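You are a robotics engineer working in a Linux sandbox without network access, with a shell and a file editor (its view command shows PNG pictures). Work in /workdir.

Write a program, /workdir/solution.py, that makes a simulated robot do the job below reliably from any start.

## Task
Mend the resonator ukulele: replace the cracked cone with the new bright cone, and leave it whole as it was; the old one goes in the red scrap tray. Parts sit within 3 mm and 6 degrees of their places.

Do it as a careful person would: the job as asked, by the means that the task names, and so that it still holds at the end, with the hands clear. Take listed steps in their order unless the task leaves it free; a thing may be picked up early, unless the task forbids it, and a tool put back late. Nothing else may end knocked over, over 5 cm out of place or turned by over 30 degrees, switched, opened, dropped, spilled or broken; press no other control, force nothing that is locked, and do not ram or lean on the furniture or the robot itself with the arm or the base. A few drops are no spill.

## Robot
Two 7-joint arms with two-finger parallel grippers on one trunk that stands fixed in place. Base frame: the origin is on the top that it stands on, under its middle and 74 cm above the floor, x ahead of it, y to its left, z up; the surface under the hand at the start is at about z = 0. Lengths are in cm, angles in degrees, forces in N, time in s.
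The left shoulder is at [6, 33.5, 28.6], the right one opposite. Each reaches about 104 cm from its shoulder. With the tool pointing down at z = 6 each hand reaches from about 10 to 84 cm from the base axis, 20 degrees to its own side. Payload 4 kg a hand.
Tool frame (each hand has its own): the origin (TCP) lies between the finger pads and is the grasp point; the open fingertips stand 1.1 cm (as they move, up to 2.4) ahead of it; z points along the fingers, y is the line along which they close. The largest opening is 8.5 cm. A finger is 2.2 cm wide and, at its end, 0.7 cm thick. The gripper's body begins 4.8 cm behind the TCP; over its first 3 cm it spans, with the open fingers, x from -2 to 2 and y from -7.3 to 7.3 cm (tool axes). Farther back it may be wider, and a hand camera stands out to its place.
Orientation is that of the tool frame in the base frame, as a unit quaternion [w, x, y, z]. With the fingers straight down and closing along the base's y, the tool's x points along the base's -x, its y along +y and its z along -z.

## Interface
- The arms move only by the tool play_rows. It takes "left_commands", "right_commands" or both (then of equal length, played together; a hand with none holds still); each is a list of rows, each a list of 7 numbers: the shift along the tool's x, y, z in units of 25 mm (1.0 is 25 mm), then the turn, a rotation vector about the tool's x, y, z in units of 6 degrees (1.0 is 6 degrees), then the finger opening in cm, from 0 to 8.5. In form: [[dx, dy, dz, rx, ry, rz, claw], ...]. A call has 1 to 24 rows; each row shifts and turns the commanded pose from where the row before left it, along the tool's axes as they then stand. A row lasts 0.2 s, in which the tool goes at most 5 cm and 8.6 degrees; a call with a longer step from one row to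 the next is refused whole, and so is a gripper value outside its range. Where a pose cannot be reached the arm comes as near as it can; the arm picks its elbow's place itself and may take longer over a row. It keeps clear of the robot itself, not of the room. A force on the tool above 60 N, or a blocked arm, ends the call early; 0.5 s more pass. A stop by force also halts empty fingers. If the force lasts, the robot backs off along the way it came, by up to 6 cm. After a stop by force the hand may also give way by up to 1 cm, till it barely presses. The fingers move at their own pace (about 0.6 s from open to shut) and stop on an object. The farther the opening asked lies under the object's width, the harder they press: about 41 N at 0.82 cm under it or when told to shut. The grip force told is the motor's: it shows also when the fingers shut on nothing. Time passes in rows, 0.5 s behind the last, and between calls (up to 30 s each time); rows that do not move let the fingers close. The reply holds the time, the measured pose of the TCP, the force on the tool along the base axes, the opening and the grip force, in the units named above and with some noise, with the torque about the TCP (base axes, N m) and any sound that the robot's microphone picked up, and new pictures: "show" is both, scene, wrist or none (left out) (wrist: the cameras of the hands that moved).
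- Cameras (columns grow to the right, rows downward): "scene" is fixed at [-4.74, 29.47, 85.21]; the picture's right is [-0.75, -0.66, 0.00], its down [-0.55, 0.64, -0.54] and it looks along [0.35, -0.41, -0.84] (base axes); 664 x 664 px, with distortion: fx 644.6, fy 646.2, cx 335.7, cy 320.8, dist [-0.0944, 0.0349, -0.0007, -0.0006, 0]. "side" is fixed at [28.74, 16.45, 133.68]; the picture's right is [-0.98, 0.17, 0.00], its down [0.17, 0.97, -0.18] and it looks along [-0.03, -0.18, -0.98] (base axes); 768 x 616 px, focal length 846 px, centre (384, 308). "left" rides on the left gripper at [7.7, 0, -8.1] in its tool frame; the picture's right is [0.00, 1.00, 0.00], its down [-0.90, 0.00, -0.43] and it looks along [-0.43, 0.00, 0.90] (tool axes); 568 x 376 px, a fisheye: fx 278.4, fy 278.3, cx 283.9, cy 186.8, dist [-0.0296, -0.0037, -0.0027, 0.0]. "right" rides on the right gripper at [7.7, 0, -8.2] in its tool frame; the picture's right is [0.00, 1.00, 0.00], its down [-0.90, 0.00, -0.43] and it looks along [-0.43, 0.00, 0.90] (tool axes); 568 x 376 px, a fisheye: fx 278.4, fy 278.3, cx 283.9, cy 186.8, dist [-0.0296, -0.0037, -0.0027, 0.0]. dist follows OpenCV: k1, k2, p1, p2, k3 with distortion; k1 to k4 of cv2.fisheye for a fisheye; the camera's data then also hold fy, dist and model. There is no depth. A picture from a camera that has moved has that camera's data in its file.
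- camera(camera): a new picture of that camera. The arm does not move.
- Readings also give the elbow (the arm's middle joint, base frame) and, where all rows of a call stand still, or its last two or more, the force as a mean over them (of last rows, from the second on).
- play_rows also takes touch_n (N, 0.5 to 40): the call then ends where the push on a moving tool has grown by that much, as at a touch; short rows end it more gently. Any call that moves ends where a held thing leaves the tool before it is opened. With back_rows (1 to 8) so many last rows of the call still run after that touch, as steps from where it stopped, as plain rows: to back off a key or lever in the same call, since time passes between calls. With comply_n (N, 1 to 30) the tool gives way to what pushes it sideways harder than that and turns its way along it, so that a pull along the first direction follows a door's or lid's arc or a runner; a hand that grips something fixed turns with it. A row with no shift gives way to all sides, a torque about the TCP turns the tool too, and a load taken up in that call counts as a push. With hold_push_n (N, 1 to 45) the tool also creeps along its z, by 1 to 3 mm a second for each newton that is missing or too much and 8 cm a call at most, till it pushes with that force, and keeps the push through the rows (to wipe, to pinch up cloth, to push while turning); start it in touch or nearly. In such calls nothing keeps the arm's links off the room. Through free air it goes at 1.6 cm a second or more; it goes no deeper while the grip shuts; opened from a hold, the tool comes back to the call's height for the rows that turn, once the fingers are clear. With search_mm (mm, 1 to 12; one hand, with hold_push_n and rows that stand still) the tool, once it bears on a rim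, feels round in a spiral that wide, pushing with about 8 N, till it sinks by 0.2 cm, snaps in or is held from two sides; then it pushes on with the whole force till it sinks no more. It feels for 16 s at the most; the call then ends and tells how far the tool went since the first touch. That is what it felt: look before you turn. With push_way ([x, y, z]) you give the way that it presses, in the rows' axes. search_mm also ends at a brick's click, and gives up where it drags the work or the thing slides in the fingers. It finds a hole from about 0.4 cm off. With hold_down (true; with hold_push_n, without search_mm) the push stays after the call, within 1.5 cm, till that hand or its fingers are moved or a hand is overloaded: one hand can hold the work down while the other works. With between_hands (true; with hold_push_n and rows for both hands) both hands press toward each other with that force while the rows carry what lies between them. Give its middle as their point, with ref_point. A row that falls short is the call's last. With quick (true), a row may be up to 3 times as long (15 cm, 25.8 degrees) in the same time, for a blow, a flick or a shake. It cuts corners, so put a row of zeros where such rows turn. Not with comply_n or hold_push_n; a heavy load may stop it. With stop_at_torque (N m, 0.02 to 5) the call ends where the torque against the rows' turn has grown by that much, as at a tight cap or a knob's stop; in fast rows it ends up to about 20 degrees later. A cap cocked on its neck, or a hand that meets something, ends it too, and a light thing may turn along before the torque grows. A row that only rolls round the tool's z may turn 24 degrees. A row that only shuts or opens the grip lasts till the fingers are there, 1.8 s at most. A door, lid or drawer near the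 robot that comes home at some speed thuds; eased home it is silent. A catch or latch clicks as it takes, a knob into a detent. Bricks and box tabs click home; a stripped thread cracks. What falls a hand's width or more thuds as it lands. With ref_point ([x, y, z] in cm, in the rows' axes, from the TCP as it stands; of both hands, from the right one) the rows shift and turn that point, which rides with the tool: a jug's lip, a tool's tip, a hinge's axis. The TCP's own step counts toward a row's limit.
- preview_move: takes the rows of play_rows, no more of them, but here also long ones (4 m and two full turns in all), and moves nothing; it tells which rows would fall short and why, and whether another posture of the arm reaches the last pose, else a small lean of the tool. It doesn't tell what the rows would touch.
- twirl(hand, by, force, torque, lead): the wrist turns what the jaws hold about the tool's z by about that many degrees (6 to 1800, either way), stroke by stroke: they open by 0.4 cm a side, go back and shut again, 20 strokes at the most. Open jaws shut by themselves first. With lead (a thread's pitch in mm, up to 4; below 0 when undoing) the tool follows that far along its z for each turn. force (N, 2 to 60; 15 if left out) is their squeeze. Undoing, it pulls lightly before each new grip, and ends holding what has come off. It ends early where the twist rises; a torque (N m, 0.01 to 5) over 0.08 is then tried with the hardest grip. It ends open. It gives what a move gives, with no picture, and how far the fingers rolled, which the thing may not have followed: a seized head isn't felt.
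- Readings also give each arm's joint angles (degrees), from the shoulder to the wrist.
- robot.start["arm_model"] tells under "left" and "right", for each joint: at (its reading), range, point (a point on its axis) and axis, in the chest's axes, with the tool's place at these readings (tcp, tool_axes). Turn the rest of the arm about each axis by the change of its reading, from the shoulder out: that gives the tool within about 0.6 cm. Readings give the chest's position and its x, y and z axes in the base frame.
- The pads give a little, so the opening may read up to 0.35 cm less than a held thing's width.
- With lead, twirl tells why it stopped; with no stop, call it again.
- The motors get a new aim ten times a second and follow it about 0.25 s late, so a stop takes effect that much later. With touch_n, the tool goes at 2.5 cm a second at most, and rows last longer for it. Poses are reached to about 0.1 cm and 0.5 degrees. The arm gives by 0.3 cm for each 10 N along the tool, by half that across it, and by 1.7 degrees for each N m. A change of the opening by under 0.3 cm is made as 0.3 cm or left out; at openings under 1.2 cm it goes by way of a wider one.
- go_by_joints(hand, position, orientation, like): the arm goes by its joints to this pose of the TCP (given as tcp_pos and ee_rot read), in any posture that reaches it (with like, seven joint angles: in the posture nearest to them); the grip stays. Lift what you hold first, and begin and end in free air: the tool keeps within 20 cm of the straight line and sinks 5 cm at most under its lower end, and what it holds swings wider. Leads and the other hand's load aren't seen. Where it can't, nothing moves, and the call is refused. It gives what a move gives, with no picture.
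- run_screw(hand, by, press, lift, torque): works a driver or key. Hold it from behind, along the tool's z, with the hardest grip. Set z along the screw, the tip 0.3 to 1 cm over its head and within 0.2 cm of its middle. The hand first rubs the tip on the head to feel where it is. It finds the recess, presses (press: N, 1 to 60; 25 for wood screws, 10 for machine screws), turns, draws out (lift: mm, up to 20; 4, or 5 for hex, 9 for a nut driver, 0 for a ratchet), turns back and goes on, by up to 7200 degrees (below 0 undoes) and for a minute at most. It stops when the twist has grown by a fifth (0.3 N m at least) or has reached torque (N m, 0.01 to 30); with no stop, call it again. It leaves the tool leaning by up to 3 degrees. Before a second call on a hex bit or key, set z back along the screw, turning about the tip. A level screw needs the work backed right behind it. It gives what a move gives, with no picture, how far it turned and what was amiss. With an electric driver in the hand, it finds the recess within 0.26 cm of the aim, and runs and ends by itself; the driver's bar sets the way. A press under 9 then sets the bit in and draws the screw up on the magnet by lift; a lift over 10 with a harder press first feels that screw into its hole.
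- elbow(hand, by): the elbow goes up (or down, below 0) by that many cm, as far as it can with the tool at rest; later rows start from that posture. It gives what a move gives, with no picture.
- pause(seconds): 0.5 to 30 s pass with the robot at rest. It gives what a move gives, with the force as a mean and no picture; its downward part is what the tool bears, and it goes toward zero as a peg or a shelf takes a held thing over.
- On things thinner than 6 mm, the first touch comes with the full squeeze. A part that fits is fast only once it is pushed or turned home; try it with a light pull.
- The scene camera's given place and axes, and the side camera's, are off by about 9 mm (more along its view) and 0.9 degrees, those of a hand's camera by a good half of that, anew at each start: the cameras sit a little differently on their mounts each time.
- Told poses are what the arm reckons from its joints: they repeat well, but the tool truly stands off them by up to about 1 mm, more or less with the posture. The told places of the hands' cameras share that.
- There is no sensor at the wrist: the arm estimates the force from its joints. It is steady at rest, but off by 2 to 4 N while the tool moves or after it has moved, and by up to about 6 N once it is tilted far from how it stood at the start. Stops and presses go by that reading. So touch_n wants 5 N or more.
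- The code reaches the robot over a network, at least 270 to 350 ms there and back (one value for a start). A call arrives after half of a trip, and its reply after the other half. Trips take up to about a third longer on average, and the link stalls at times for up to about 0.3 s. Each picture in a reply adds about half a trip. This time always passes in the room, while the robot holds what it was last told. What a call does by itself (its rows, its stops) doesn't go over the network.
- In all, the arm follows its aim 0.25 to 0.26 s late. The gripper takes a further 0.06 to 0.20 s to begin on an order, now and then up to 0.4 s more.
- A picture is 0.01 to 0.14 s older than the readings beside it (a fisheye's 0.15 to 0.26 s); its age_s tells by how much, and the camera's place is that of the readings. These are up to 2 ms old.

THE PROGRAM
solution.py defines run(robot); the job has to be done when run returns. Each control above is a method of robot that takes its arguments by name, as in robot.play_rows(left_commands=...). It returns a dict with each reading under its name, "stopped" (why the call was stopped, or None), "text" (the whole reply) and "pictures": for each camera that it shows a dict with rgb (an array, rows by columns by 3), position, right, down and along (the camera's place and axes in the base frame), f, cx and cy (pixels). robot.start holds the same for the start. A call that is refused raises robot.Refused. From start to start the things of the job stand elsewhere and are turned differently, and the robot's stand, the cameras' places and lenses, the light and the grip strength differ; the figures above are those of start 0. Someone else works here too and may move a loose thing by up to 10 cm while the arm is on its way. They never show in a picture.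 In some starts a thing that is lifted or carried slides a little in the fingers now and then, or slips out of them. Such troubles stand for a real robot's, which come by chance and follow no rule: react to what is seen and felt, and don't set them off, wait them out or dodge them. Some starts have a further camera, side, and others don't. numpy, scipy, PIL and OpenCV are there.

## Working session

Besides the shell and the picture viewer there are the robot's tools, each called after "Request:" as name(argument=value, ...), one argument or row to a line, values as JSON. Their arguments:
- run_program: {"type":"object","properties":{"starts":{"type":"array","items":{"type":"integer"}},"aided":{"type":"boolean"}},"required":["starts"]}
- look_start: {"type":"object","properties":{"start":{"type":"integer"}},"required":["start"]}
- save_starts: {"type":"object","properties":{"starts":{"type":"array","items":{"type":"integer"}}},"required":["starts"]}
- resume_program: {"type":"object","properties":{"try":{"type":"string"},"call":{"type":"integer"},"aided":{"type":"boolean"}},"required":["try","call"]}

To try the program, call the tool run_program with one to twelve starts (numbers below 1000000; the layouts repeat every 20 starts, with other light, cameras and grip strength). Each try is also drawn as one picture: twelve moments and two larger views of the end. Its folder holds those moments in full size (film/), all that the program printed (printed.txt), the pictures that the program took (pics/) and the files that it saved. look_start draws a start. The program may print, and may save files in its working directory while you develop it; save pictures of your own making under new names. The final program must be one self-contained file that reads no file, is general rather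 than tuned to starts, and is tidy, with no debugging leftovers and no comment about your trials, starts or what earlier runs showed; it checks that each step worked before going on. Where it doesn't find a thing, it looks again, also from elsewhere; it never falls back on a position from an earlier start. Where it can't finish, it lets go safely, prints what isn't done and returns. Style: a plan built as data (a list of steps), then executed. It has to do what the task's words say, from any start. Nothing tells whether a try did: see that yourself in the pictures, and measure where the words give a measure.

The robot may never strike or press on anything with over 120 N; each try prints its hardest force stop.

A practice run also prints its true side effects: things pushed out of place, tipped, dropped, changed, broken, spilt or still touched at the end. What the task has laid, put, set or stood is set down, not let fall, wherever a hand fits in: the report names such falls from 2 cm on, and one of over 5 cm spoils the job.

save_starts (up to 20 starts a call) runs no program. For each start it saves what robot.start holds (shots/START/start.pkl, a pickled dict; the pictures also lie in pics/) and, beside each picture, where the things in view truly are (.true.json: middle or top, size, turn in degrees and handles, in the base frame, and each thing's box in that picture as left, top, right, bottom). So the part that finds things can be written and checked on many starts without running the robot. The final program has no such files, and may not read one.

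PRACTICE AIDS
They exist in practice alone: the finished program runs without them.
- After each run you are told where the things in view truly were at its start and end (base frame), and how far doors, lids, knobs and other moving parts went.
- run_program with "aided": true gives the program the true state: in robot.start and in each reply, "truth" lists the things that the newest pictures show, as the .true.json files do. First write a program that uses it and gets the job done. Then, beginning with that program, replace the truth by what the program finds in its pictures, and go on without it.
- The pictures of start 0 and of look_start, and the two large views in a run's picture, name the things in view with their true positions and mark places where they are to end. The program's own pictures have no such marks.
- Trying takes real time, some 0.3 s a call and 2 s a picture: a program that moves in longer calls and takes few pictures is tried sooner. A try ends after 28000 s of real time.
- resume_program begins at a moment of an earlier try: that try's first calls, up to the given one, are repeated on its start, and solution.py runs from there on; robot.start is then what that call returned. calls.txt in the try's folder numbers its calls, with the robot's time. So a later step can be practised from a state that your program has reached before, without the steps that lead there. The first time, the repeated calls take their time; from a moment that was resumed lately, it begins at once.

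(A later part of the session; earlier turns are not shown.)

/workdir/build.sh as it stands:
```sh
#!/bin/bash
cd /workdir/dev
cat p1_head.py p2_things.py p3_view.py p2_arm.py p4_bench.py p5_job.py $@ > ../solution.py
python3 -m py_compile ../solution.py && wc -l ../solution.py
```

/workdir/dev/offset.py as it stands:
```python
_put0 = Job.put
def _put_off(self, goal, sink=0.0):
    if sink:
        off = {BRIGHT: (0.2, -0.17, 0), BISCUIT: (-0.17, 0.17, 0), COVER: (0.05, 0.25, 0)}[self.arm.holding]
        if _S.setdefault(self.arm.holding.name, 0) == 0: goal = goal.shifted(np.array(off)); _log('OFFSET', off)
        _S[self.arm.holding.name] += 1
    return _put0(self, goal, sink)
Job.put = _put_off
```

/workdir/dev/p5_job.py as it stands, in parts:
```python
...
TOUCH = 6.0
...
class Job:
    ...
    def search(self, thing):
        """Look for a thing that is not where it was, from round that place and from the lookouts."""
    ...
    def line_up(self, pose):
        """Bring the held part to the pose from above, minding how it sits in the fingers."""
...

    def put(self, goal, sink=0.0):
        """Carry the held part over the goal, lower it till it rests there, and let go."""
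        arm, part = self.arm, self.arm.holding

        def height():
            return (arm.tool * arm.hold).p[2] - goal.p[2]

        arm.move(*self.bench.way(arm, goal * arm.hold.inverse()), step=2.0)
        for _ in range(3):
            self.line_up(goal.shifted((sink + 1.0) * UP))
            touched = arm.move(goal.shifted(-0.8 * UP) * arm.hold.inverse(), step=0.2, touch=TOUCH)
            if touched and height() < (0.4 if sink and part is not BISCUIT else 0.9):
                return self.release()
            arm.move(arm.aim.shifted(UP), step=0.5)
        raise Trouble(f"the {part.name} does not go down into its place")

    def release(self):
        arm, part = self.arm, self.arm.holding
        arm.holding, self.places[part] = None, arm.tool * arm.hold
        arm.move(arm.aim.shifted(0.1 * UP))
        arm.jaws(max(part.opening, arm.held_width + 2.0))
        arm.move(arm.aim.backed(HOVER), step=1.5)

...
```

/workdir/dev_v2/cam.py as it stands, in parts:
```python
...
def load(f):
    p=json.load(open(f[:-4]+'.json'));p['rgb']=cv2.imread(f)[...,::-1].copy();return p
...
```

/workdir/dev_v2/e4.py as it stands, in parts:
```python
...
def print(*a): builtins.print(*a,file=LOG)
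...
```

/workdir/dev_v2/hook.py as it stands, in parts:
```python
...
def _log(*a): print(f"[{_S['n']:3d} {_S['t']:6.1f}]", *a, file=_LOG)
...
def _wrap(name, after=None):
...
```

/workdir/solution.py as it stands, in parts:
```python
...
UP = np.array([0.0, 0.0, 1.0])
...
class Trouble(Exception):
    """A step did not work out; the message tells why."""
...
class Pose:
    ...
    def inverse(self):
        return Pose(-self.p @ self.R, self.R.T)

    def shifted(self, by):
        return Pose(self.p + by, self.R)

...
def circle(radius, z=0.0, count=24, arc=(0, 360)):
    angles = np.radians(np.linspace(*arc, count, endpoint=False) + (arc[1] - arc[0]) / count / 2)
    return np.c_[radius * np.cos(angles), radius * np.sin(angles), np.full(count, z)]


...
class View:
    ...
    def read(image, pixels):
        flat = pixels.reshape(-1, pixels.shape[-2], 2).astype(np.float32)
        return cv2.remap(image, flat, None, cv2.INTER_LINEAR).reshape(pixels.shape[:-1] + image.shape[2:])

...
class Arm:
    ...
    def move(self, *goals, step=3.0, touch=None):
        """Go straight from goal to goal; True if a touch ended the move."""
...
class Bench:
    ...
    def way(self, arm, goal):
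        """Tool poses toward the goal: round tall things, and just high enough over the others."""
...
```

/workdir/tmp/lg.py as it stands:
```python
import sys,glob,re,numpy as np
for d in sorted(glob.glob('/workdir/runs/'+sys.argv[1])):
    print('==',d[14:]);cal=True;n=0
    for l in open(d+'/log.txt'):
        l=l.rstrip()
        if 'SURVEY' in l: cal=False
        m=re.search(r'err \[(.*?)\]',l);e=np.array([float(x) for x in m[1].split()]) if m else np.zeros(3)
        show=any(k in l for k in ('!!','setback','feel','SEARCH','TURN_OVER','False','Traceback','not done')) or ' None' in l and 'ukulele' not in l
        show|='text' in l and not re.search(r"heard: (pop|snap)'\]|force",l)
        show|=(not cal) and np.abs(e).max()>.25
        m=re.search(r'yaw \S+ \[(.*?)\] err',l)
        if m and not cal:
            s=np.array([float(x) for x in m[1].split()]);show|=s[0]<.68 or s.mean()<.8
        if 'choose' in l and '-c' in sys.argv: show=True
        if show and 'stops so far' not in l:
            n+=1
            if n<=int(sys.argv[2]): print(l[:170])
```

```bash
cd /workdir; cat > tmp/rel.py <<'E'
import re,sys,glob,pickle,numpy as np
np.set_printoptions(precision=2,suppress=True)
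out={}
for d in sorted(sum([glob.glob('runs/'+p) for p in sys.argv[1:]],[])):
    D=pickle.load(open(d+'/data.pkl','rb'));part=None;row=[]
    for l in open(d+'/log.txt'):
        m=re.search(r'\] (SEAT|SET_ASIDE|SCRAP|FREE_HAND) ?(.*)',l)
        if m: part=m.group(2) if m.group(1)=='SEAT' else None
        m=re.search(r'\[ *(\d+).*release \[([^]]*)\].*err \[([^]]*)\]',l)
        if m and part:
            p=np.array(m.group(2).split(),float)-np.array(m.group(3).split(),float)
            T=min(D,key=lambda x:abs(x['n']-int(m.group(1))))['truth']
            ref=np.array(T['bright cone']['centre'] if part=='biscuit' else np.array(T['resonator ukulele']['centre'])-[0,19,0])
            row.append(f'{part[:3]} {p[:2]-ref[:2]} z{p[2]:.2f}')
    print(d[5:],' | '.join(row))
E
python3 tmp/rel.py '011_*' '012_*' '017_*' | cut -c1-150
```

```text
011_start12 bri [-0.1  0. ] z3.45 | bis [-0.01 -0.11] z6.10 | cov [0. 0.] z5.55
011_start3 bri [0. 0.] z3.45 | bis [0.11 0.11] z6.10 | cov [-0.01  0.  ] z5.55
011_start35 bri [-0.1 -0.1] z3.45 | bis [0. 0.] z6.10 | cov [0. 0.] z5.55
011_start6 bri [0.01 0.1 ] z3.45 | bis [-0.01 -0.01] z6.10 | cov [-0.11  0.1 ] z5.55
012_start40 bri [-0.1  0. ] z3.45 | bis [0. 0.] z6.10 | cov [0.01 0.  ] z5.55
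012_start41 bri [ 0.   -0.11] z3.45 | bis [0. 0.] z6.10 | cov [0. 0.] z5.55
012_start42 bri [-0.1  -0.11] z3.45 | bis [0.01 0.  ] z6.10 | cov [ 0.  -0.1] z5.55
012_start43 bri [ 0.   -0.01] z3.45 | bis [0. 0.] z6.10 | cov [-0.11  0.01] z5.55
012_start44 bri [0. 0.] z3.45 | bis [-0.1  0.1] z6.10 | cov [0.   0.01] z5.55
012_start45 bri [-0.1   0.01] z3.45 | bis [0.  0.1] z6.10 | cov [0. 0.] z5.55
012_start47 bri [0.   0.01] z3.45 | bis [-0.1 -0.1] z6.10 | cov [ 0.  -0.1] z5.55
012_start48 
012_start49 bri [0.  0.2] z3.45 | bis [-0.09  0.11] z6.10 | cov [0. 0.] z5.55
012_start50 bri [0. 0.] z3.45 | bis [ 0.  -0.1] z6.10 | cov [0. 0.] z5.55
012_start51 bri [0.01 0.1 ] z3.45 | bis [-0.01  0.1 ] z6.10 | cov [0. 0.] z5.55
012_start53 bri [0.   0.01] z3.45 | bis [0.1 0. ] z6.10 | cov [-0.1  0. ] z5.55
017_start48 bri [ 0.01 -0.1 ] z3.45 | bis [-0.01  0.  ] z6.10 | cov [ 0.   -0.11] z5.55
```

```bash
cd /workdir; python3 - <<'E'
def between(f,a,b,new):
    s=open(f).read(); i=s.index(a); j=s.index(b,i); open(f,'w').write(s[:i]+new+s[j:])
J='dev/p5_job.py'
between(J,'    def put(self','    def release(self','''    def lower(self, goal, sink):
        """Lower the held part onto the goal; returns how far above it the part came to rest."""
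        arm = self.arm
        self.line_up(goal.shifted((sink + 1.0) * UP))
        touched = arm.move(goal.shifted(-0.8 * UP) * arm.hold.inverse(), step=0.2, touch=TOUCH)
        return (arm.tool * arm.hold).p[2] - goal.p[2] if touched else np.inf

    def put(self, goal, sink=0.0):
        """Set the held part down at the goal; where it stays on the rim of a seat, try closely round that."""
        arm, part, heights = self.arm, self.arm.holding, {}
        arm.move(*self.bench.way(arm, goal * arm.hold.inverse()), step=2.0)
        for place in [goal] + [goal.shifted(by) for by in circle(0.22, 0, 6) if sink]:
            heights[place] = self.lower(place, sink)
            if heights[place] < (0.3 if sink else 0.9):
                return self.release()
            arm.move(arm.aim.shifted(UP), step=0.5)
        # A part that has slid down in the fingers unseen seems to rest high even in its place.
        lowest = min(heights, key=heights.get)
        if heights[lowest] > 0.9 or self.lower(lowest, sink) > 0.9:
            raise Trouble(f"the {part.name} does not go down into its place")
        self.release()

''')
E
cat >> dev/hook.py <<'E'
_wrap('lower', lambda j, a, o, dt: _log('  lower', a[0].p, f'{o:.2f}', 'HIGH' if o > 0.3 else ''))
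E
sed -i 's/off = {.*}\[/off = {BRIGHT: (0.25, -0.2, 0), BISCUIT: (-0.2, 0.2, 0), COVER: (0.1, 0.3, 0)}[/' dev/offset.py
python3 dev/mkresume.py 017_start48 117 'job.bench.latched=False' 6:; cat dev/offset.py >> solution.py
```

```text
1534 ../solution.py
```

Request:
resume_program(
  try="017_start48",
  call=117,
  aided=true,
)

```text
start 48: the program ran to its end; ended at 468 s after 145 calls; force stops 0; side effects: none; picture: runs/025_start48/film.png
truly, at the start (base frame, cm): bright cone middle [27.3, 16.5, 1.6], turned -90.0 degrees; bridge biscuit middle [39.8, -4.5, 7.2], turned -90.0 degrees; cover plate middle [39.8, -4.5, 7.4], turned -90.0 degrees; cracked cone middle [39.8, -4.5, 5.0], turned -90.0 degrees; red scrap tray top [31.3, -28.0, 0.4], turned 90.0 degrees; red scrap tray middle [31.3, -28.0, 1.0], turned -90.0 degrees; ukulele leaflet middle [62.0, -4.0, 13.3], turned -89.0 degrees; resonator ukulele middle [39.8, 14.5, 3.5], turned -90.0 degrees
truly, at the end (base frame, cm): bright cone middle [39.8, -4.3, 5.0], turned -91.0 degrees; bridge biscuit middle [39.8, -4.3, 7.2], turned -90.0 degrees; cover plate middle [39.7, -4.4, 7.4], turned -90.0 degrees; cracked cone middle [31.3, -28.3, 2.0], turned -90.0 degrees; red scrap tray top [31.3, -28.0, 0.4], turned 90.0 degrees
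```

```bash
cd /workdir; grep -vE " grip |choose" runs/025_start48/log.txt | cut -c1-160 | grep -E "OFFSET|lower|text|release|seated|!!|SEAT|push"
```

```text
[  0    0.0] SEAT bright cone
[ 16  250.0] OFFSET (0.25, -0.2, 0)
[ 24  265.7]   lower [39.93 -4.57  3.4 ] 2.57 HIGH
[ 28  271.0]   lower [40.13 -4.46  3.4 ] 2.45 HIGH
[ 32  278.9]   lower [39.93 -4.35  3.4 ] 0.07 
[ 32  278.9]   release [39.97 -4.36  3.47] tilt 0.1 yaw -0.2 err [-0.03  0.14  0.02] true tilt 0 yaw 0
[ 39  288.4]   seated bright cone True [0.22 0.01 0.01] tilt 0.0 yaw -0.0
[ 39  288.4] SEAT biscuit
[ 43  294.2]   seated bright cone True [ 0.21  0.01 -0.  ] tilt 0.0 yaw -0.0
[ 55  315.3] OFFSET (-0.2, 0.2, 0)
[ 60  325.7]   lower [39.71 -4.15  6.1 ] 0.43 HIGH
[ 63  330.5]   lower [39.9  -4.04  6.1 ] 0.45 HIGH
[ 66  335.4]   lower [39.71 -3.93  6.1 ] 0.45 HIGH
[ 69  340.2]   lower [39.52 -4.04  6.1 ] 0.43 HIGH
[ 72  345.1]   lower [39.52 -4.26  6.1 ] 0.45 HIGH
[ 75  350.4]   lower [39.71 -4.37  6.1 ] -0.01 
[ 75  350.4]   release [39.73 -4.32  6.09] tilt 0.0 yaw -0.1 err [-0.07  0.08 -0.01] true tilt 0 yaw 0
[ 82  359.9]   seated biscuit True [-0.18  0.02  0.02] tilt 0.0 yaw 0.5
[ 82  359.9] SEAT cover plate
[ 86  365.8]   seated biscuit True [-0.17  0.04 -0.02] tilt 0.0 yaw 0.7
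[ 99  389.5] OFFSET (0.1, 0.3, 0)
[107  407.5]   lower [39.79 -4.07  5.4 ] 0.55 HIGH
[111  413.0]   lower [39.98 -3.96  5.4 ] 0.56 HIGH
[115  418.4]   lower [39.79 -3.85  5.4 ] 0.54 HIGH
[119  423.9]   lower [39.6  -3.96  5.4 ] 0.57 HIGH
[123  429.8]   lower [39.6  -4.18  5.4 ] 0.12 
[123  429.8]   release [39.66 -4.28  5.52] tilt 0.2 yaw -0.3 err [-0.04  0.13 -0.03] true tilt 0 yaw 0
[130  439.3]   seated cover plate True [-0.03  0.05  0.14] tilt 0.0 yaw 0.2
[135  450.2]    text play_rows ['heard: snap'] [39.69 -4.33 11.66]
[135  450.2]   push 22.0 [ 0.01 -0.05 -0.11] [-4.0, 7.8, 20.9]
[142  460.3]   seated cover plate True [-0.03 -0.01 -0.01] tilt 0.0 yaw 0.1
```

```bash
cd /workdir; ./build.sh hook.py
```

```text
1517 ../solution.py
```

Request:
run_program(
  starts=[106,112,114,115,116,117,118,119,120,121,122,123],
  aided=true,
)

```text
start 106: the program ran to its end; ended at 545 s after 277 calls; force stops 0; side effects: none; picture: runs/026_start106/film.png
truly, at the start (base frame, cm): bright cone middle [17.3, 16.5, 1.6], turned -90.0 degrees; bridge biscuit middle [29.8, -4.5, 7.2], turned -90.0 degrees; cover plate middle [29.8, -4.5, 7.4], turned -90.0 degrees; cracked cone middle [29.8, -4.5, 5.0], turned -90.0 degrees; red scrap tray top [21.3, -28.0, 0.4], turned 90.0 degrees; ukulele leaflet middle [53.2, 2.0, 13.3], turned -91.0 degrees; resonator ukulele middle [29.8, 14.5, 3.5], turned -90.0 degrees; red scrap tray middle [21.3, -28.0, 1.0], turned -90.0 degrees
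truly, at the end (base frame, cm): bright cone middle [29.7, -4.5, 5.0], turned -91.0 degrees; bridge biscuit middle [29.8, -4.5, 7.2], turned -90.0 degrees; cover plate middle [29.8, -4.5, 7.4], turned -91.0 degrees; cracked cone middle [21.2, -28.4, 2.0], turned -89.0 degrees; red scrap tray top [21.3, -28.0, 0.4], turned 90.0 degrees
setback (lift off the cover plate): the cover plate slipped out of the fingers
setback (put the cover plate back): the cover plate slipped out of the fingers

start 112: the program ran to its end; ended at 511 s after 275 calls; force stops 0; side effects: none; picture: runs/026_start112/film.png
truly, at the start (base frame, cm): bright cone middle [27.3, 16.5, 1.6], turned -90.0 degrees; bridge biscuit middle [39.8, -4.5, 7.2], turned -90.0 degrees; cover plate middle [39.8, -4.5, 7.4], turned -90.0 degrees; cracked cone middle [39.8, -4.5, 5.0], turned -90.0 degrees; red scrap tray top [31.3, -28.0, 0.4], turned 90.0 degrees; resonator ukulele middle [39.8, 14.5, 3.5], turned -90.0 degrees; ukulele leaflet middle [62.4, 2.2, 13.3], turned -89.0 degrees; red scrap tray middle [31.3, -28.0, 1.0], turned -90.0 degrees
truly, at the end (base frame, cm): bright cone middle [39.8, -4.7, 5.0], turned -91.0 degrees; bridge biscuit middle [39.8, -4.7, 7.2], turned -90.0 degrees; cover plate middle [39.8, -4.5, 7.4], turned -90.0 degrees; cracked cone middle [31.3, -28.0, 2.0], turned -105.0 degrees; red scrap tray top [31.3, -28.0, 0.4], turned 90.0 degrees
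setback (set the biscuit on the cone): the biscuit slipped out of the fingers
setback (put the cover plate back): the cover plate slipped out of the fingers

start 114: the program ran to its end; ended at 434 s after 227 calls; force stops 0; side effects: none; picture: runs/026_start114/film.png
truly, at the start (base frame, cm): bright cone middle [22.3, 11.5, 1.6], turned -90.0 degrees; bridge biscuit middle [34.8, -9.5, 7.2], turned -90.0 degrees; cover plate middle [34.8, -9.5, 7.4], turned -90.0 degrees; cracked cone middle [34.8, -9.5, 5.0], turned -90.0 degrees; red scrap tray top [26.3, -33.0, 0.4], turned 90.0 degrees; ukulele leaflet middle [58.1, 0.6, 13.3], turned -90.0 degrees; resonator ukulele middle [34.8, 9.5, 3.5], turned -90.0 degrees; red scrap tray middle [26.3, -33.0, 1.0], turned -90.0 degrees
truly, at the end (base frame, cm): bright cone middle [34.7, -9.3, 5.0], turned -90.0 degrees; bridge biscuit middle [34.6, -9.3, 7.2], turned -90.0 degrees; cover plate middle [34.7, -9.4, 7.4], turned -91.0 degrees; cracked cone middle [26.3, -33.3, 2.0], turned -89.0 degrees; red scrap tray top [26.3, -33.0, 0.4], turned 90.0 degrees

start 115: the program ran to its end; ended at 407 s after 221 calls; force stops 0; side effects: none; picture: runs/026_start115/film.png
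truly, at the start (base frame, cm): bright cone middle [27.3, 16.5, 1.6], turned -90.0 degrees; bridge biscuit middle [39.8, -4.5, 7.2], turned -90.0 degrees; cover plate middle [39.8, -4.5, 7.4], turned -90.0 degrees; cracked cone middle [39.8, -4.5, 5.0], turned -90.0 degrees; red scrap tray top [31.3, -28.0, 0.4], turned 90.0 degrees; red scrap tray middle [31.3, -28.0, 1.0], turned -90.0 degrees; resonator ukulele middle [39.8, 14.5, 3.5], turned -90.0 degrees; ukulele leaflet middle [63.0, -1.4, 13.3], turned -91.0 degrees
truly, at the end (base frame, cm): bright cone middle [39.8, -4.5, 5.0], turned -90.0 degrees; bridge biscuit middle [39.8, -4.6, 7.2], turned -90.0 degrees; cover plate middle [39.7, -4.5, 7.4], turned -90.0 degrees; cracked cone middle [31.3, -28.3, 2.0], turned -105.0 degrees; red scrap tray top [31.3, -28.0, 0.4], turned 90.0 degrees

start 116: the program ran to its end; ended at 404 s after 224 calls; force stops 0; side effects: none; picture: runs/026_start116/film.png
truly, at the start (base frame, cm): bright cone middle [27.3, 16.5, 1.6], turned -90.0 degrees; bridge biscuit middle [39.8, -4.5, 7.2], turned -90.0 degrees; cover plate middle [39.8, -4.5, 7.4], turned -90.0 degrees; cracked cone middle [39.8, -4.5, 5.0], turned -90.0 degrees; red scrap tray top [31.3, -28.0, 0.4], turned 90.0 degrees; ukulele leaflet middle [62.1, 4.4, 13.3], turned -90.0 degrees; resonator ukulele middle [39.8, 14.5, 3.5], turned -90.0 degrees; red scrap tray middle [31.3, -28.0, 1.0], turned -90.0 degrees
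truly, at the end (base frame, cm): bright cone middle [39.8, -4.6, 5.0], turned -90.0 degrees; bridge biscuit middle [39.8, -4.7, 7.2], turned -91.0 degrees; cover plate middle [39.8, -4.5, 7.4], turned -90.0 degrees; cracked cone middle [31.3, -28.1, 2.0], turned -90.0 degrees; red scrap tray top [31.3, -28.0, 0.4], turned 90.0 degrees

start 117: the program ran to its end; ended at 418 s after 224 calls; force stops 0; side effects: none; picture: runs/026_start117/film.png
truly, at the start (base frame, cm): bright cone middle [27.3, 16.5, 1.6], turned -90.0 degrees; bridge biscuit middle [39.8, -4.5, 7.2], turned -90.0 degrees; cover plate middle [39.8, -4.5, 7.4], turned -90.0 degrees; cracked cone middle [39.8, -4.5, 5.0], turned -90.0 degrees; red scrap tray top [31.3, -28.0, 0.4], turned 90.0 degrees; resonator ukulele middle [39.8, 14.5, 3.5], turned -90.0 degrees; ukulele leaflet middle [62.1, 0.9, 13.3], turned -88.0 degrees; red scrap tray middle [31.3, -28.0, 1.0], turned -90.0 degrees
truly, at the end (base frame, cm): bright cone middle [39.8, -4.5, 5.0], turned -90.0 degrees; bridge biscuit middle [39.8, -4.5, 7.2], turned -90.0 degrees; cover plate middle [39.8, -4.5, 7.4], turned -90.0 degrees; cracked cone middle [31.3, -28.1, 2.0], turned -105.0 degrees; red scrap tray top [31.3, -28.0, 0.4], turned 90.0 degrees

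start 118: the program ran to its end; ended at 439 s after 233 calls; force stops 0; side effects: none; picture: runs/026_start118/film.png
truly, at the start (base frame, cm): bright cone middle [27.3, 16.5, 1.6], turned -90.0 degrees; bridge biscuit middle [39.8, -4.5, 7.2], turned -90.0 degrees; cover plate middle [39.8, -4.5, 7.4], turned -90.0 degrees; cracked cone middle [39.8, -4.5, 5.0], turned -90.0 degrees; red scrap tray top [31.3, -28.0, 0.4], turned 90.0 degrees; resonator ukulele middle [39.8, 14.5, 3.5], turned -90.0 degrees; ukulele leaflet middle [63.7, 2.0, 13.3], turned -90.0 degrees; red scrap tray middle [31.3, -28.0, 1.0], turned -90.0 degrees
truly, at the end (base frame, cm): bright cone middle [39.9, -4.5, 5.0], turned -89.0 degrees; bridge biscuit middle [39.9, -4.6, 7.2], turned -90.0 degrees; cover plate middle [39.8, -4.5, 7.4], turned -90.0 degrees; cracked cone middle [31.3, -28.3, 2.0], turned -105.0 degrees; red scrap tray top [31.3, -28.0, 0.4], turned 90.0 degrees

start 119: the program ran to its end; ended at 445 s after 231 calls; force stops 0; side effects: none; picture: runs/026_start119/film.png
truly, at the start (base frame, cm): bright cone middle [27.3, 16.5, 1.6], turned -90.0 degrees; bridge biscuit middle [39.8, -4.5, 7.2], turned -90.0 degrees; cover plate middle [39.8, -4.5, 7.4], turned -90.0 degrees; cracked cone middle [39.8, -4.5, 5.0], turned -90.0 degrees; red scrap tray top [31.3, -28.0, 0.4], turned 90.0 degrees; resonator ukulele middle [39.8, 14.5, 3.5], turned -90.0 degrees; red scrap tray middle [31.3, -28.0, 1.0], turned -90.0 degrees; ukulele leaflet middle [63.7, 2.0, 13.3], turned -90.0 degrees
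truly, at the end (base frame, cm): bright cone middle [39.8, -4.5, 5.0], turned -90.0 degrees; bridge biscuit middle [39.8, -4.5, 7.2], turned -90.0 degrees; cover plate middle [39.8, -4.5, 7.4], turned -90.0 degrees; cracked cone middle [31.3, -28.0, 2.0], turned -105.0 degrees; red scrap tray top [31.3, -28.0, 0.4], turned 90.0 degrees

start 120: the program ran to its end; ended at 416 s after 224 calls; force stops 0; side effects: none; picture: runs/026_start120/film.png
truly, at the start (base frame, cm): bright cone middle [27.3, 16.5, 1.6], turned -90.0 degrees; bridge biscuit middle [39.8, -4.5, 7.2], turned -90.0 degrees; cover plate middle [39.8, -4.5, 7.4], turned -90.0 degrees; cracked cone middle [39.8, -4.5, 5.0], turned -90.0 degrees; red scrap tray top [31.3, -28.0, 0.4], turned 90.0 degrees; resonator ukulele middle [39.8, 14.5, 3.5], turned -90.0 degrees; ukulele leaflet middle [62.6, 2.9, 13.3], turned -91.0 degrees; red scrap tray middle [31.3, -28.0, 1.0], turned -90.0 degrees
truly, at the end (base frame, cm): bright cone middle [39.7, -4.5, 5.0], turned -90.0 degrees; bridge biscuit middle [39.7, -4.5, 7.2], turned -90.0 degrees; cover plate middle [39.7, -4.5, 7.4], turned -90.0 degrees; cracked cone middle [31.3, -28.0, 2.0], turned -106.0 degrees; red scrap tray top [31.3, -28.0, 0.4], turned 90.0 degrees

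start 121: the program ran to its end; ended at 182 s after 91 calls; force stops 0; side effects: none; picture: runs/026_start121/film.png
truly, at the start (base frame, cm): bright cone middle [27.3, 11.5, 1.6], turned -90.0 degrees; bridge biscuit middle [39.8, -9.5, 7.2], turned -90.0 degrees; cover plate middle [39.8, -9.5, 7.4], turned -90.0 degrees; cracked cone middle [39.8, -9.5, 5.0], turned -90.0 degrees; red scrap tray top [31.3, -33.0, 0.4], turned 90.0 degrees; ukulele leaflet middle [61.7, 3.9, 13.3], turned -89.0 degrees; resonator ukulele middle [39.8, 9.5, 3.5], turned -90.0 degrees; red scrap tray middle [31.3, -33.0, 1.0], turned -90.0 degrees
truly, at the end (base frame, cm): bright cone middle [27.3, 11.5, 1.6], turned -90.0 degrees; bridge biscuit middle [26.0, -1.9, 1.1], turned -90.0 degrees; cover plate middle [18.0, -12.0, 2.0], turned -30.0 degrees; cracked cone middle [39.8, -9.5, 5.0], turned -90.0 degrees; red scrap tray top [31.3, -33.0, 0.4], turned 90.0 degrees
setback (lay the cracked cone in the red tray): no hand can take the cracked cone where it has to go
setback (lay the cracked cone in the red tray): no hand can take the cracked cone where it has to go
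setback (lay the cracked cone in the red tray): no hand can take the cracked cone where it has to go
setback (lay the cracked cone in the red tray): no hand can take the cracked cone where it has to go
setback (lay the cracked cone in the red tray): no hand can take the cracked cone where it has to go
setback (lay the cracked cone in the red tray): no hand can take the cracked cone where it has to go

start 122: the program ran to its end; ended at 440 s after 231 calls; force stops 0; side effects: none; picture: runs/026_start122/film.png
truly, at the start (base frame, cm): bright cone middle [22.3, 11.5, 1.6], turned -90.0 degrees; bridge biscuit middle [34.8, -9.5, 7.2], turned -90.0 degrees; cover plate middle [34.8, -9.5, 7.4], turned -90.0 degrees; cracked cone middle [34.8, -9.5, 5.0], turned -90.0 degrees; red scrap tray top [26.3, -33.0, 0.4], turned 90.0 degrees; ukulele leaflet middle [57.0, -2.8, 13.3], turned -89.0 degrees; red scrap tray middle [26.3, -33.0, 1.0], turned -90.0 degrees; resonator ukulele middle [34.8, 9.5, 3.5], turned -90.0 degrees
truly, at the end (base frame, cm): bright cone middle [34.9, -9.5, 5.0], turned -90.0 degrees; bridge biscuit middle [34.9, -9.5, 7.2], turned -90.0 degrees; cover plate middle [34.8, -9.5, 7.4], turned -90.0 degrees; cracked cone middle [26.4, -33.1, 2.0], turned -90.0 degrees; red scrap tray top [26.3, -33.0, 0.4], turned 90.0 degrees

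start 123: the program ran to its end; ended at 438 s after 233 calls; force stops 0; side effects: none; picture: runs/026_start123/film.png
truly, at the start (base frame, cm): bright cone middle [27.3, 16.5, 1.6], turned -90.0 degrees; bridge biscuit middle [39.8, -4.5, 7.2], turned -90.0 degrees; cover plate middle [39.8, -4.5, 7.4], turned -90.0 degrees; cracked cone middle [39.8, -4.5, 5.0], turned -90.0 degrees; red scrap tray top [31.3, -28.0, 0.4], turned 90.0 degrees; ukulele leaflet middle [62.4, -1.4, 13.3], turned -91.0 degrees; red scrap tray middle [31.3, -28.0, 1.0], turned -90.0 degrees; resonator ukulele middle [39.8, 14.5, 3.5], turned -90.0 degrees
truly, at the end (base frame, cm): bright cone middle [39.8, -4.4, 5.0], turned -91.0 degrees; bridge biscuit middle [39.8, -4.4, 7.2], turned -90.0 degrees; cover plate middle [39.8, -4.5, 7.4], turned -90.0 degrees; cracked cone middle [31.3, -28.3, 2.0], turned -90.0 degrees; red scrap tray top [31.3, -28.0, 0.4], turned 90.0 degrees
```

```bash
cd /workdir; cut -c1-190 runs/026_start121/log.txt | grep -E "choose|find (red|ukul|bright)|!!|PRINT" | head -20; python3 tmp/lg.py '026_*' 14 -c | cut -c1-200 | head -120
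```

```text
[  3    5.1] PRINT done: clear the view
[ 33   66.2] PRINT done: adjust the hand cameras on the cover plate
[ 41   86.9]   find ukulele [10, 11, 12] [39.85 -9.59 -0.  ] tilt 0.0 yaw -0.1 [0.99 0.98 0.85 0.93 0.92] err [ 0.07 -0.09 -0.  ] true tilt 0 yaw 0 0.3s
[ 41   86.9]   find ukulele [10, 11, 12] None   0.1s
[ 41   86.9]   find red tray [10, 11, 12] [ 31.39 -33.18  -0.  ] tilt 0.0 yaw -0.1 [0.9  0.93 0.92] err [ 0.09 -0.18 -0.  ] true tilt 0 yaw 0 1.3s
[ 41   86.9]   find bright cone [10, 11, 12] [27.35 11.41 -0.01] tilt 0.0 yaw -0.1 [0.99 0.61 0.93 0.91 0.93] err [ 0.05 -0.09 -0.06] true tilt 0 yaw 0 1.3s
[ 41   86.9] PRINT done: find the things and the free room
[ 41   86.9]   choose left cost 11.8 yaw -0 lean 0 -> [ 18. -12.   0.] tilt 0.0 yaw 59.9 0.2s
[ 65  129.3] PRINT done: lift off the cover plate
[ 65  129.3]   choose left cost 6.1 yaw -0 lean 0 -> [26. -2.  0.] tilt 0.0 yaw -0.1 0.2s
[ 86  167.5] PRINT done: lift off the biscuit
[ 86  167.5]   !! choose no hand can take the cracked cone where it has to go
[ 86  167.5]   !! scrap no hand can take the cracked cone where it has to go
[ 86  167.5] PRINT setback (lay the cracked cone in the red tray): no hand can take the cracked cone where it has to go
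[ 87  170.2] PRINT done: recover from the setback
[ 87  170.2]   !! choose no hand can take the cracked cone where it has to go
[ 87  170.2]   !! scrap no hand can take the cracked cone where it has to go
[ 87  170.2] PRINT setback (lay the cracked cone in the red tray): no hand can take the cracked cone where it has to go
[ 88  171.9] PRINT done: recover from the setback
[ 88  171.9]   !! choose no hand can take the cracked cone where it has to go
== 026_start106
[ 43  101.8]   choose left cost 10.8 yaw 0 lean 0 -> [48. 38.  0.] tilt 0.0 yaw 30.1 0.2s
[ 58  136.5]    text play_rows ['stopped in row 14 (left hand): the held thing left the tool; the commanded pose is now the measured one'] [44.6  37.44  8.93]
[ 58  136.5]   !! put the cover plate slipped out of the fingers
[ 58  136.5]   !! set_aside the cover plate slipped out of the fingers
[ 58  136.5] PRINT setback (lift off the cover plate): the cover plate slipped out of the fingers
[ 59  138.4] PRINT done: recover from the setback
[ 59  138.4]   choose left cost 5.5 yaw 33 lean 0 -> [48. 38.  0.] tilt 0.0 yaw 33.5 0.2s
[ 83  173.7]   choose left cost 5.7 yaw 0 lean 0 -> [ 36. -20.   0.] tilt 0.0 yaw 0.1 0.2s
[ 90  189.2]   find biscuit [24, 25] [29.81 -4.45  5.99] tilt 0.0 yaw 0.0 [0.64 0.86 1.   1.   1.  ] err [ 0.01  0.05 -0.11] true tilt 0 yaw 0 0.2s
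[105  214.9]   choose left cost 0.2 yaw -15 lean 0 -> [ 21.35 -28.21   0.4 ] tilt 0.0 yaw 0.1 0.1s
[109  222.2]   find red tray [28, 29] [ 21.37 -28.27   0.  ] tilt 0.0 yaw 0.0 [0.73 0.94 0.98] err [ 0.07 -0.27  0.  ] true tilt 0 yaw 0 0.1s
[109  222.2]   choose left cost 0.2 yaw -15 lean 0 -> [ 21.37 -28.27   0.4 ] tilt 0.0 yaw 0.1 0.1s
[136  270.1]   find red tray [36, 37] [ 21.38 -28.29   0.  ] tilt 0.0 yaw 0.1 [0.74 0.96 0.98] err [ 0.08 -0.29  0.  ] true tilt 0 yaw 0 0.1s
[136  270.1]   choose right cost 6.3 yaw 15 lean 0 -> [29.8  -4.51  3.4 ] tilt 0.0 yaw 0.1 0.1s
== 026_start112
[ 43   97.5]   choose left cost 10.7 yaw 0 lean 0 -> [58. 38.  0.] tilt 0.0 yaw 30.0 0.2s
[ 68  143.7]   choose left cost 4.0 yaw 0 lean 0 -> [22.  0.  0.] tilt 0.0 yaw 0.0 0.3s
[ 90  184.0]   choose left cost 0.2 yaw 0 lean 0 -> [ 31.27 -28.05   0.4 ] tilt 0.0 yaw -15.0 0.1s
[ 94  191.5]   choose left cost 0.2 yaw 0 lean 0 -> [ 31.39 -27.96   0.4 ] tilt 0.0 yaw -15.0 0.1s
[121  235.8]   choose left cost 2.9 yaw 0 lean 0 -> [39.79 -4.48  3.4 ] tilt 0.0 yaw 0.0 0.1s
[125  243.0]   choose left cost 2.9 yaw 0 lean 0 -> [39.76 -4.48  3.4 ] tilt 0.0 yaw -0.1 0.1s
[133  259.4]   choose left cost 3.2 yaw 15 lean 0 -> [39.76 -4.48  3.4 ] tilt 0.0 yaw -0.1 0.1s
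[161  307.4]   choose left cost 0.2 yaw 0 lean 0 -> [39.87 -4.64  6.1 ] tilt 0.0 yaw -0.1 0.1s
[165  313.3]   choose left cost 0.2 yaw 0 lean 0 -> [39.85 -4.65  6.1 ] tilt 0.0 yaw -0.0 0.0s
[178  336.0]    text play_rows ['stopped in row 8 (left hand): the held thing left the tool; the commanded pose is now the measured one'] [25.32 -1.84 12.51]
[178  336.0]   !! put the biscuit slipped out of the fingers
[178  336.0]   !! seat the biscuit slipped out of the fingers
[178  336.0] PRINT setback (set the biscuit on the cone): the biscuit slipped out of the fingers
[179  337.4] PRINT done: recover from the setback
== 026_start114
[ 43   99.6]   choose left cost 11.4 yaw -0 lean 0 -> [54. 36.  0.] tilt 0.0 yaw 29.9 0.2s
[ 68  145.8]   choose left cost 5.0 yaw -0 lean 0 -> [ 18. -16.   0.] tilt 0.0 yaw 29.9 0.2s
[ 90  186.3]   choose left cost 0.8 yaw -15 lean 0 -> [ 26.32 -33.09   0.4 ] tilt 0.0 yaw -0.1 0.1s
[ 94  194.2]   choose left cost 1.0 yaw -15 lean 0 -> [ 26.33 -33.22   0.4 ] tilt 0.0 yaw -0.1 0.1s
[121  239.7]   choose left cost 2.7 yaw -0 lean 0 -> [34.79 -9.46  3.4 ] tilt 0.0 yaw -0.1 0.1s
[125  248.3]   choose left cost 2.7 yaw -0 lean 0 -> [34.68 -9.36  3.4 ] tilt 0.0 yaw -0.4 0.1s
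[152  296.6]   choose left cost 0.7 yaw 30 lean 0 -> [34.67 -9.3   6.1 ] tilt 0.0 yaw -0.4 0.0s
[156  302.3]   choose left cost 0.7 yaw 30 lean 0 -> [34.66 -9.29  6.1 ] tilt 0.0 yaw -0.4 0.0s
[180  344.2]   choose left cost 1.1 yaw 30 lean 0 -> [34.67 -9.35  5.4 ] tilt 0.0 yaw -0.4 0.1s
[184  350.2]   choose left cost 1.1 yaw 30 lean 0 -> [34.69 -9.36  5.4 ] tilt 0.0 yaw -0.4 0.1s
== 026_start115
[ 40   85.6]   choose left cost 9.2 yaw 0 lean 0 -> [18. -2.  0.] tilt 0.0 yaw 0.0 0.3s
[ 64  127.7]   choose left cost 5.6 yaw 0 lean 0 -> [ 28. -14.   0.] tilt 0.0 yaw 0.0 0.2s
[ 85  164.4]   find biscuit [23] [ 27.96 -14.07   0.29] tilt 0.0 yaw 0.4 [0.93 0.98 1.   1.   1.  ] err [-0.14  0.03  0.29] true tilt 0 yaw 0 0.1s
[ 85  164.4]   choose left cost 0.2 yaw 0 lean 0 -> [ 31.27 -28.05   0.4 ] tilt 0.0 yaw -15.0 0.1s
[ 89  171.1]   choose left cost 0.2 yaw 0 lean 0 -> [ 31.3  -28.22   0.4 ] tilt 0.0 yaw -15.0 0.1s
[117  218.4]   choose left cost 3.0 yaw 0 lean 0 -> [39.73 -4.44  3.4 ] tilt 0.0 yaw 0.0 0.1s
[121  225.8]   choose left cost 3.0 yaw 0 lean 0 -> [39.66 -4.41  3.4 ] tilt 0.0 yaw -0.3 0.1s
[148  275.1]   choose left cost 0.2 yaw 0 lean 0 -> [39.7  -4.48  6.1 ] tilt 0.0 yaw -0.3 0.1s
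[152  281.3]   choose left cost 0.2 yaw 0 lean 0 -> [39.7  -4.46  6.1 ] tilt 0.0 yaw -0.3 0.1s
[176  324.3]   choose left cost 1.0 yaw 0 lean 0 -> [39.65 -4.42  5.4 ] tilt 0.0 yaw -0.3 0.1s
[180  331.1]   choose left cost 1.0 yaw 0 lean 0 -> [39.66 -4.41  5.4 ] tilt 0.0 yaw -0.2 0.1s
== 026_start116
[ 44   97.2]   choose left cost 10.7 yaw -0 lean 0 -> [18.  0.  0.] tilt 0.0 yaw -30.1 0.2s
[ 68  138.2]   choose left cost 5.3 yaw -0 lean 0 -> [ 26. -12.   0.] tilt 0.0 yaw -0.1 0.2s
[ 89  174.0]   choose left cost 0.2 yaw -0 lean 0 -> [ 31.22 -28.08   0.4 ] tilt 0.0 yaw -0.1 0.1s
[ 93  180.4]   choose left cost 0.2 yaw -15 lean 0 -> [ 31.29 -27.98   0.4 ] tilt 0.0 yaw -0.1 0.1s
[120  225.2]   choose left cost 3.0 yaw -0 lean 0 -> [39.75 -4.51  3.4 ] tilt 0.0 yaw -0.1 0.1s
[124  232.3]   choose left cost 3.0 yaw -0 lean 0 -> [39.7  -4.51  3.4 ] tilt 0.0 yaw -0.3 0.1s
[151  279.5]   choose left cost 0.2 yaw 0 lean 0 -> [39.76 -4.54  6.1 ] tilt 0.0 yaw -0.3 0.1s
[155  285.1]   choose left cost 0.2 yaw 0 lean 0 -> [39.76 -4.53  6.1 ] tilt 0.0 yaw -0.3 0.1s
[179  325.2]   choose left cost 0.9 yaw -30 lean 0 -> [39.7 -4.5  5.4] tilt 0.0 yaw -0.3 0.1s
[183  330.9]   choose left cost 1.0 yaw -30 lean 0 -> [39.69 -4.5   5.4 ] tilt 0.0 yaw -0.2 0.1s
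== 026_start117
[ 40   84.9]   choose left cost 10.4 yaw 0 lean 0 -> [58. 36.  0.] tilt 0.0 yaw 30.0 0.2s
[ 65  131.2]   choose left cost 3.9 yaw 0 lean 0 -> [22.  0.  0.] tilt 0.0 yaw 0.0 0.2s
[ 87  171.5]   choose left cost 0.2 yaw -15 lean 0 -> [ 31.35 -28.1    0.4 ] tilt 0.0 yaw 0.0 0.1s
[ 91  179.2]   choose left cost 0.2 yaw 0 lean 0 -> [ 31.36 -28.04   0.4 ] tilt 0.0 yaw -15.0 0.1s
[118  224.5]   choose left cost 3.0 yaw 0 lean 0 -> [39.8  -4.53  3.4 ] tilt 0.0 yaw 0.0 0.1s
[122  231.9]   choose left cost 3.0 yaw 0 lean 0 -> [39.75 -4.52  3.4 ] tilt 0.0 yaw -0.1 0.1s
[149  280.8]   choose left cost 0.2 yaw -0 lean 0 -> [39.75 -4.49  6.1 ] tilt 0.0 yaw -0.1 0.1s
[153  286.6]   choose left cost 0.2 yaw -0 lean 0 -> [39.77 -4.5   6.1 ] tilt 0.0 yaw -0.1 0.1s
[177  328.4]   choose left cost 1.0 yaw 30 lean 0 -> [39.75 -4.52  5.4 ] tilt 0.0 yaw -0.1 0.1s
[181  334.4]   choose left cost 1.0 yaw 30 lean 0 -> [39.75 -4.52  5.4 ] tilt 0.0 yaw -0.1 0.1s
== 026_start118
[ 43  100.9]   choose left cost 9.2 yaw -0 lean 0 -> [18. -2.  0.] tilt 0.0 yaw -0.1 0.2s
[ 67  143.9]   choose left cost 5.2 yaw -0 lean 0 -> [ 46. -20.   0.] tilt 0.0 yaw -0.1 0.2s
[ 88  180.8]   find biscuit [23] [ 45.91 -20.02   0.29] tilt 0.0 yaw -0.1 [0.93 0.93 1.   1.   1.  ] err [-0.09 -0.12  0.29] true tilt 0 yaw 1 0.1s
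[ 88  180.8]   choose left cost 0.2 yaw -0 lean 0 -> [ 31.14 -28.2    0.4 ] tilt 0.0 yaw -15.1 0.1s
[ 92  187.9]   find red tray [24, 25] [ 31.3  -28.34  -0.  ] tilt 0.0 yaw -0.3 [0.69 0.97 0.97] err [ 0.   -0.34 -0.  ] true tilt 0 yaw 0 0.1s
[ 92  187.9]   choose left cost 0.2 yaw -0 lean 0 -> [ 31.3  -28.34   0.4 ] tilt 0.0 yaw -15.1 0.1s
[120  235.8]   find red tray [32, 33] [ 31.29 -28.34   0.  ] tilt 0.0 yaw -0.2 [0.72 0.98 0.98] err [-0.01 -0.34  0.  ] true tilt 0 yaw 0 0.2s
[120  235.8]   choose left cost 2.7 yaw -0 lean 0 -> [39.75 -4.6   3.4 ] tilt 0.0 yaw -0.1 0.1s
[124  243.2]   choose left cost 2.7 yaw -0 lean 0 -> [39.74 -4.57  3.4 ] tilt 0.0 yaw -0.2 0.1s
[132  260.1]   choose left cost 5.8 yaw 15 lean 15 -> [39.74 -4.57  3.4 ] tilt 0.0 yaw -0.2 0.1s
[160  308.7]   choose left cost 0.1 yaw -0 lean 0 -> [39.77 -4.58  6.1 ] tilt 0.0 yaw -0.2 0.1s
[164  315.1]   choose left cost 0.1 yaw -0 lean 0 -> [39.81 -4.56  6.1 ] tilt 0.0 yaw -0.3 0.1s
[188  357.7]   choose left cost 1.1 yaw -0 lean 0 -> [39.75 -4.56  5.4 ] tilt 0.0 yaw -0.3 0.2s
[192  363.6]   choose left cost 1.1 yaw -0 lean 0 -> [39.73 -4.57  5.4 ] tilt 0.0 yaw -0.2 0.1s
== 026_start119
[ 46  105.3]   choose left cost 10.7 yaw -0 lean 0 -> [58. 38.  0.] tilt 0.0 yaw 30.0 0.3s
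[ 71  153.0]   choose left cost 4.0 yaw -0 lean 0 -> [22.  0.  0.] tilt 0.0 yaw -0.0 0.2s
[ 93  193.3]   choose left cost 0.2 yaw -0 lean 0 -> [ 31.25 -27.94   0.4 ] tilt 0.0 yaw -15.0 0.1s
[ 97  201.3]   choose left cost 0.2 yaw -0 lean 0 -> [ 31.3 -28.    0.4] tilt 0.0 yaw -15.0 0.1s
[125  249.9]   choose left cost 2.9 yaw -0 lean 0 -> [39.79 -4.45  3.4 ] tilt 0.0 yaw -0.0 0.1s
[129  257.4]   choose left cost 2.9 yaw -0 lean 0 -> [39.71 -4.46  3.4 ] tilt 0.0 yaw -0.2 0.1s
[156  306.8]   choose left cost 0.2 yaw -0 lean 0 -> [39.74 -4.48  6.1 ] tilt 0.0 yaw -0.2 0.0s
[160  312.8]   choose left cost 0.2 yaw -0 lean 0 -> [39.75 -4.47  6.1 ] tilt 0.0 yaw -0.2 0.1s
[184  355.7]   choose left cost 1.1 yaw 30 lean 0 -> [39.72 -4.46  5.4 ] tilt 0.0 yaw -0.2 0.1s
[188  361.8]   choose left cost 1.1 yaw 30 lean 0 -> [39.73 -4.47  5.4 ] tilt 0.0 yaw -0.2 0.1s
== 026_start120
[ 40   83.6]   choose left cost 11.1 yaw -0 lean 0 -> [58. 40.  0.] tilt 0.0 yaw 29.9 0.2s
[ 65  130.6]   choose left cost 4.0 yaw -0 lean 0 -> [ 22. -10.   0.] tilt 0.0 yaw -0.1 0.2s
[ 87  171.1]   choose left cost 0.2 yaw -0 lean 0 -> [ 31.29 -27.97   0.4 ] tilt 0.0 yaw -15.1 0.1s
[ 91  178.1]   choose left cost 0.2 yaw -0 lean 0 -> [ 31.27 -27.94   0.4 ] tilt 0.0 yaw -15.1 0.1s
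[118  224.1]   choose left cost 2.9 yaw -0 lean 0 -> [39.71 -4.46  3.4 ] tilt 0.0 yaw -0.1 0.1s
[122  231.6]   choose left cost 2.9 yaw -0 lean 0 -> [39.65 -4.41  3.4 ] tilt 0.0 yaw -0.3 0.1s
[149  279.3]   choose left cost 0.2 yaw -1 lean 0 -> [39.65 -4.41  6.1 ] tilt 0.0 yaw -0.3 0.1s
[153  285.1]   choose left cost 0.2 yaw -1 lean 0 -> [39.63 -4.43  6.1 ] tilt 0.0 yaw -0.4 0.1s
[177  326.5]   choose left cost 1.2 yaw 30 lean 0 -> [39.64 -4.44  5.4 ] tilt 0.0 yaw -0.4 0.1s
[181  332.4]   choose left cost 1.0 yaw 30 lean 0 -> [39.65 -4.4   5.4 ] tilt 0.0 yaw -0.3 0.1s
== 026_start121
[ 41   86.9]   choose left cost 11.8 yaw -0 lean 0 -> [ 18. -12.   0.] tilt 0.0 yaw 59.9 0.2s
[ 65  129.3]   choose left cost 6.1 yaw -0 lean 0 -> [26. -2.  0.] tilt 0.0 yaw -0.1 0.2s
[ 86  167.5]   !! choose no hand can take the cracked cone where it has to go
[ 86  167.5]   !! scrap no hand can take the cracked cone where it has to go
[ 86  167.5] PRINT setback (lay the cracked cone in the red tray): no hand can take the cracked cone where it has to go
[ 87  170.2] PRINT done: recover from the setback
[ 87  170.2]   !! choose no hand can take the cracked cone where it has to go
```

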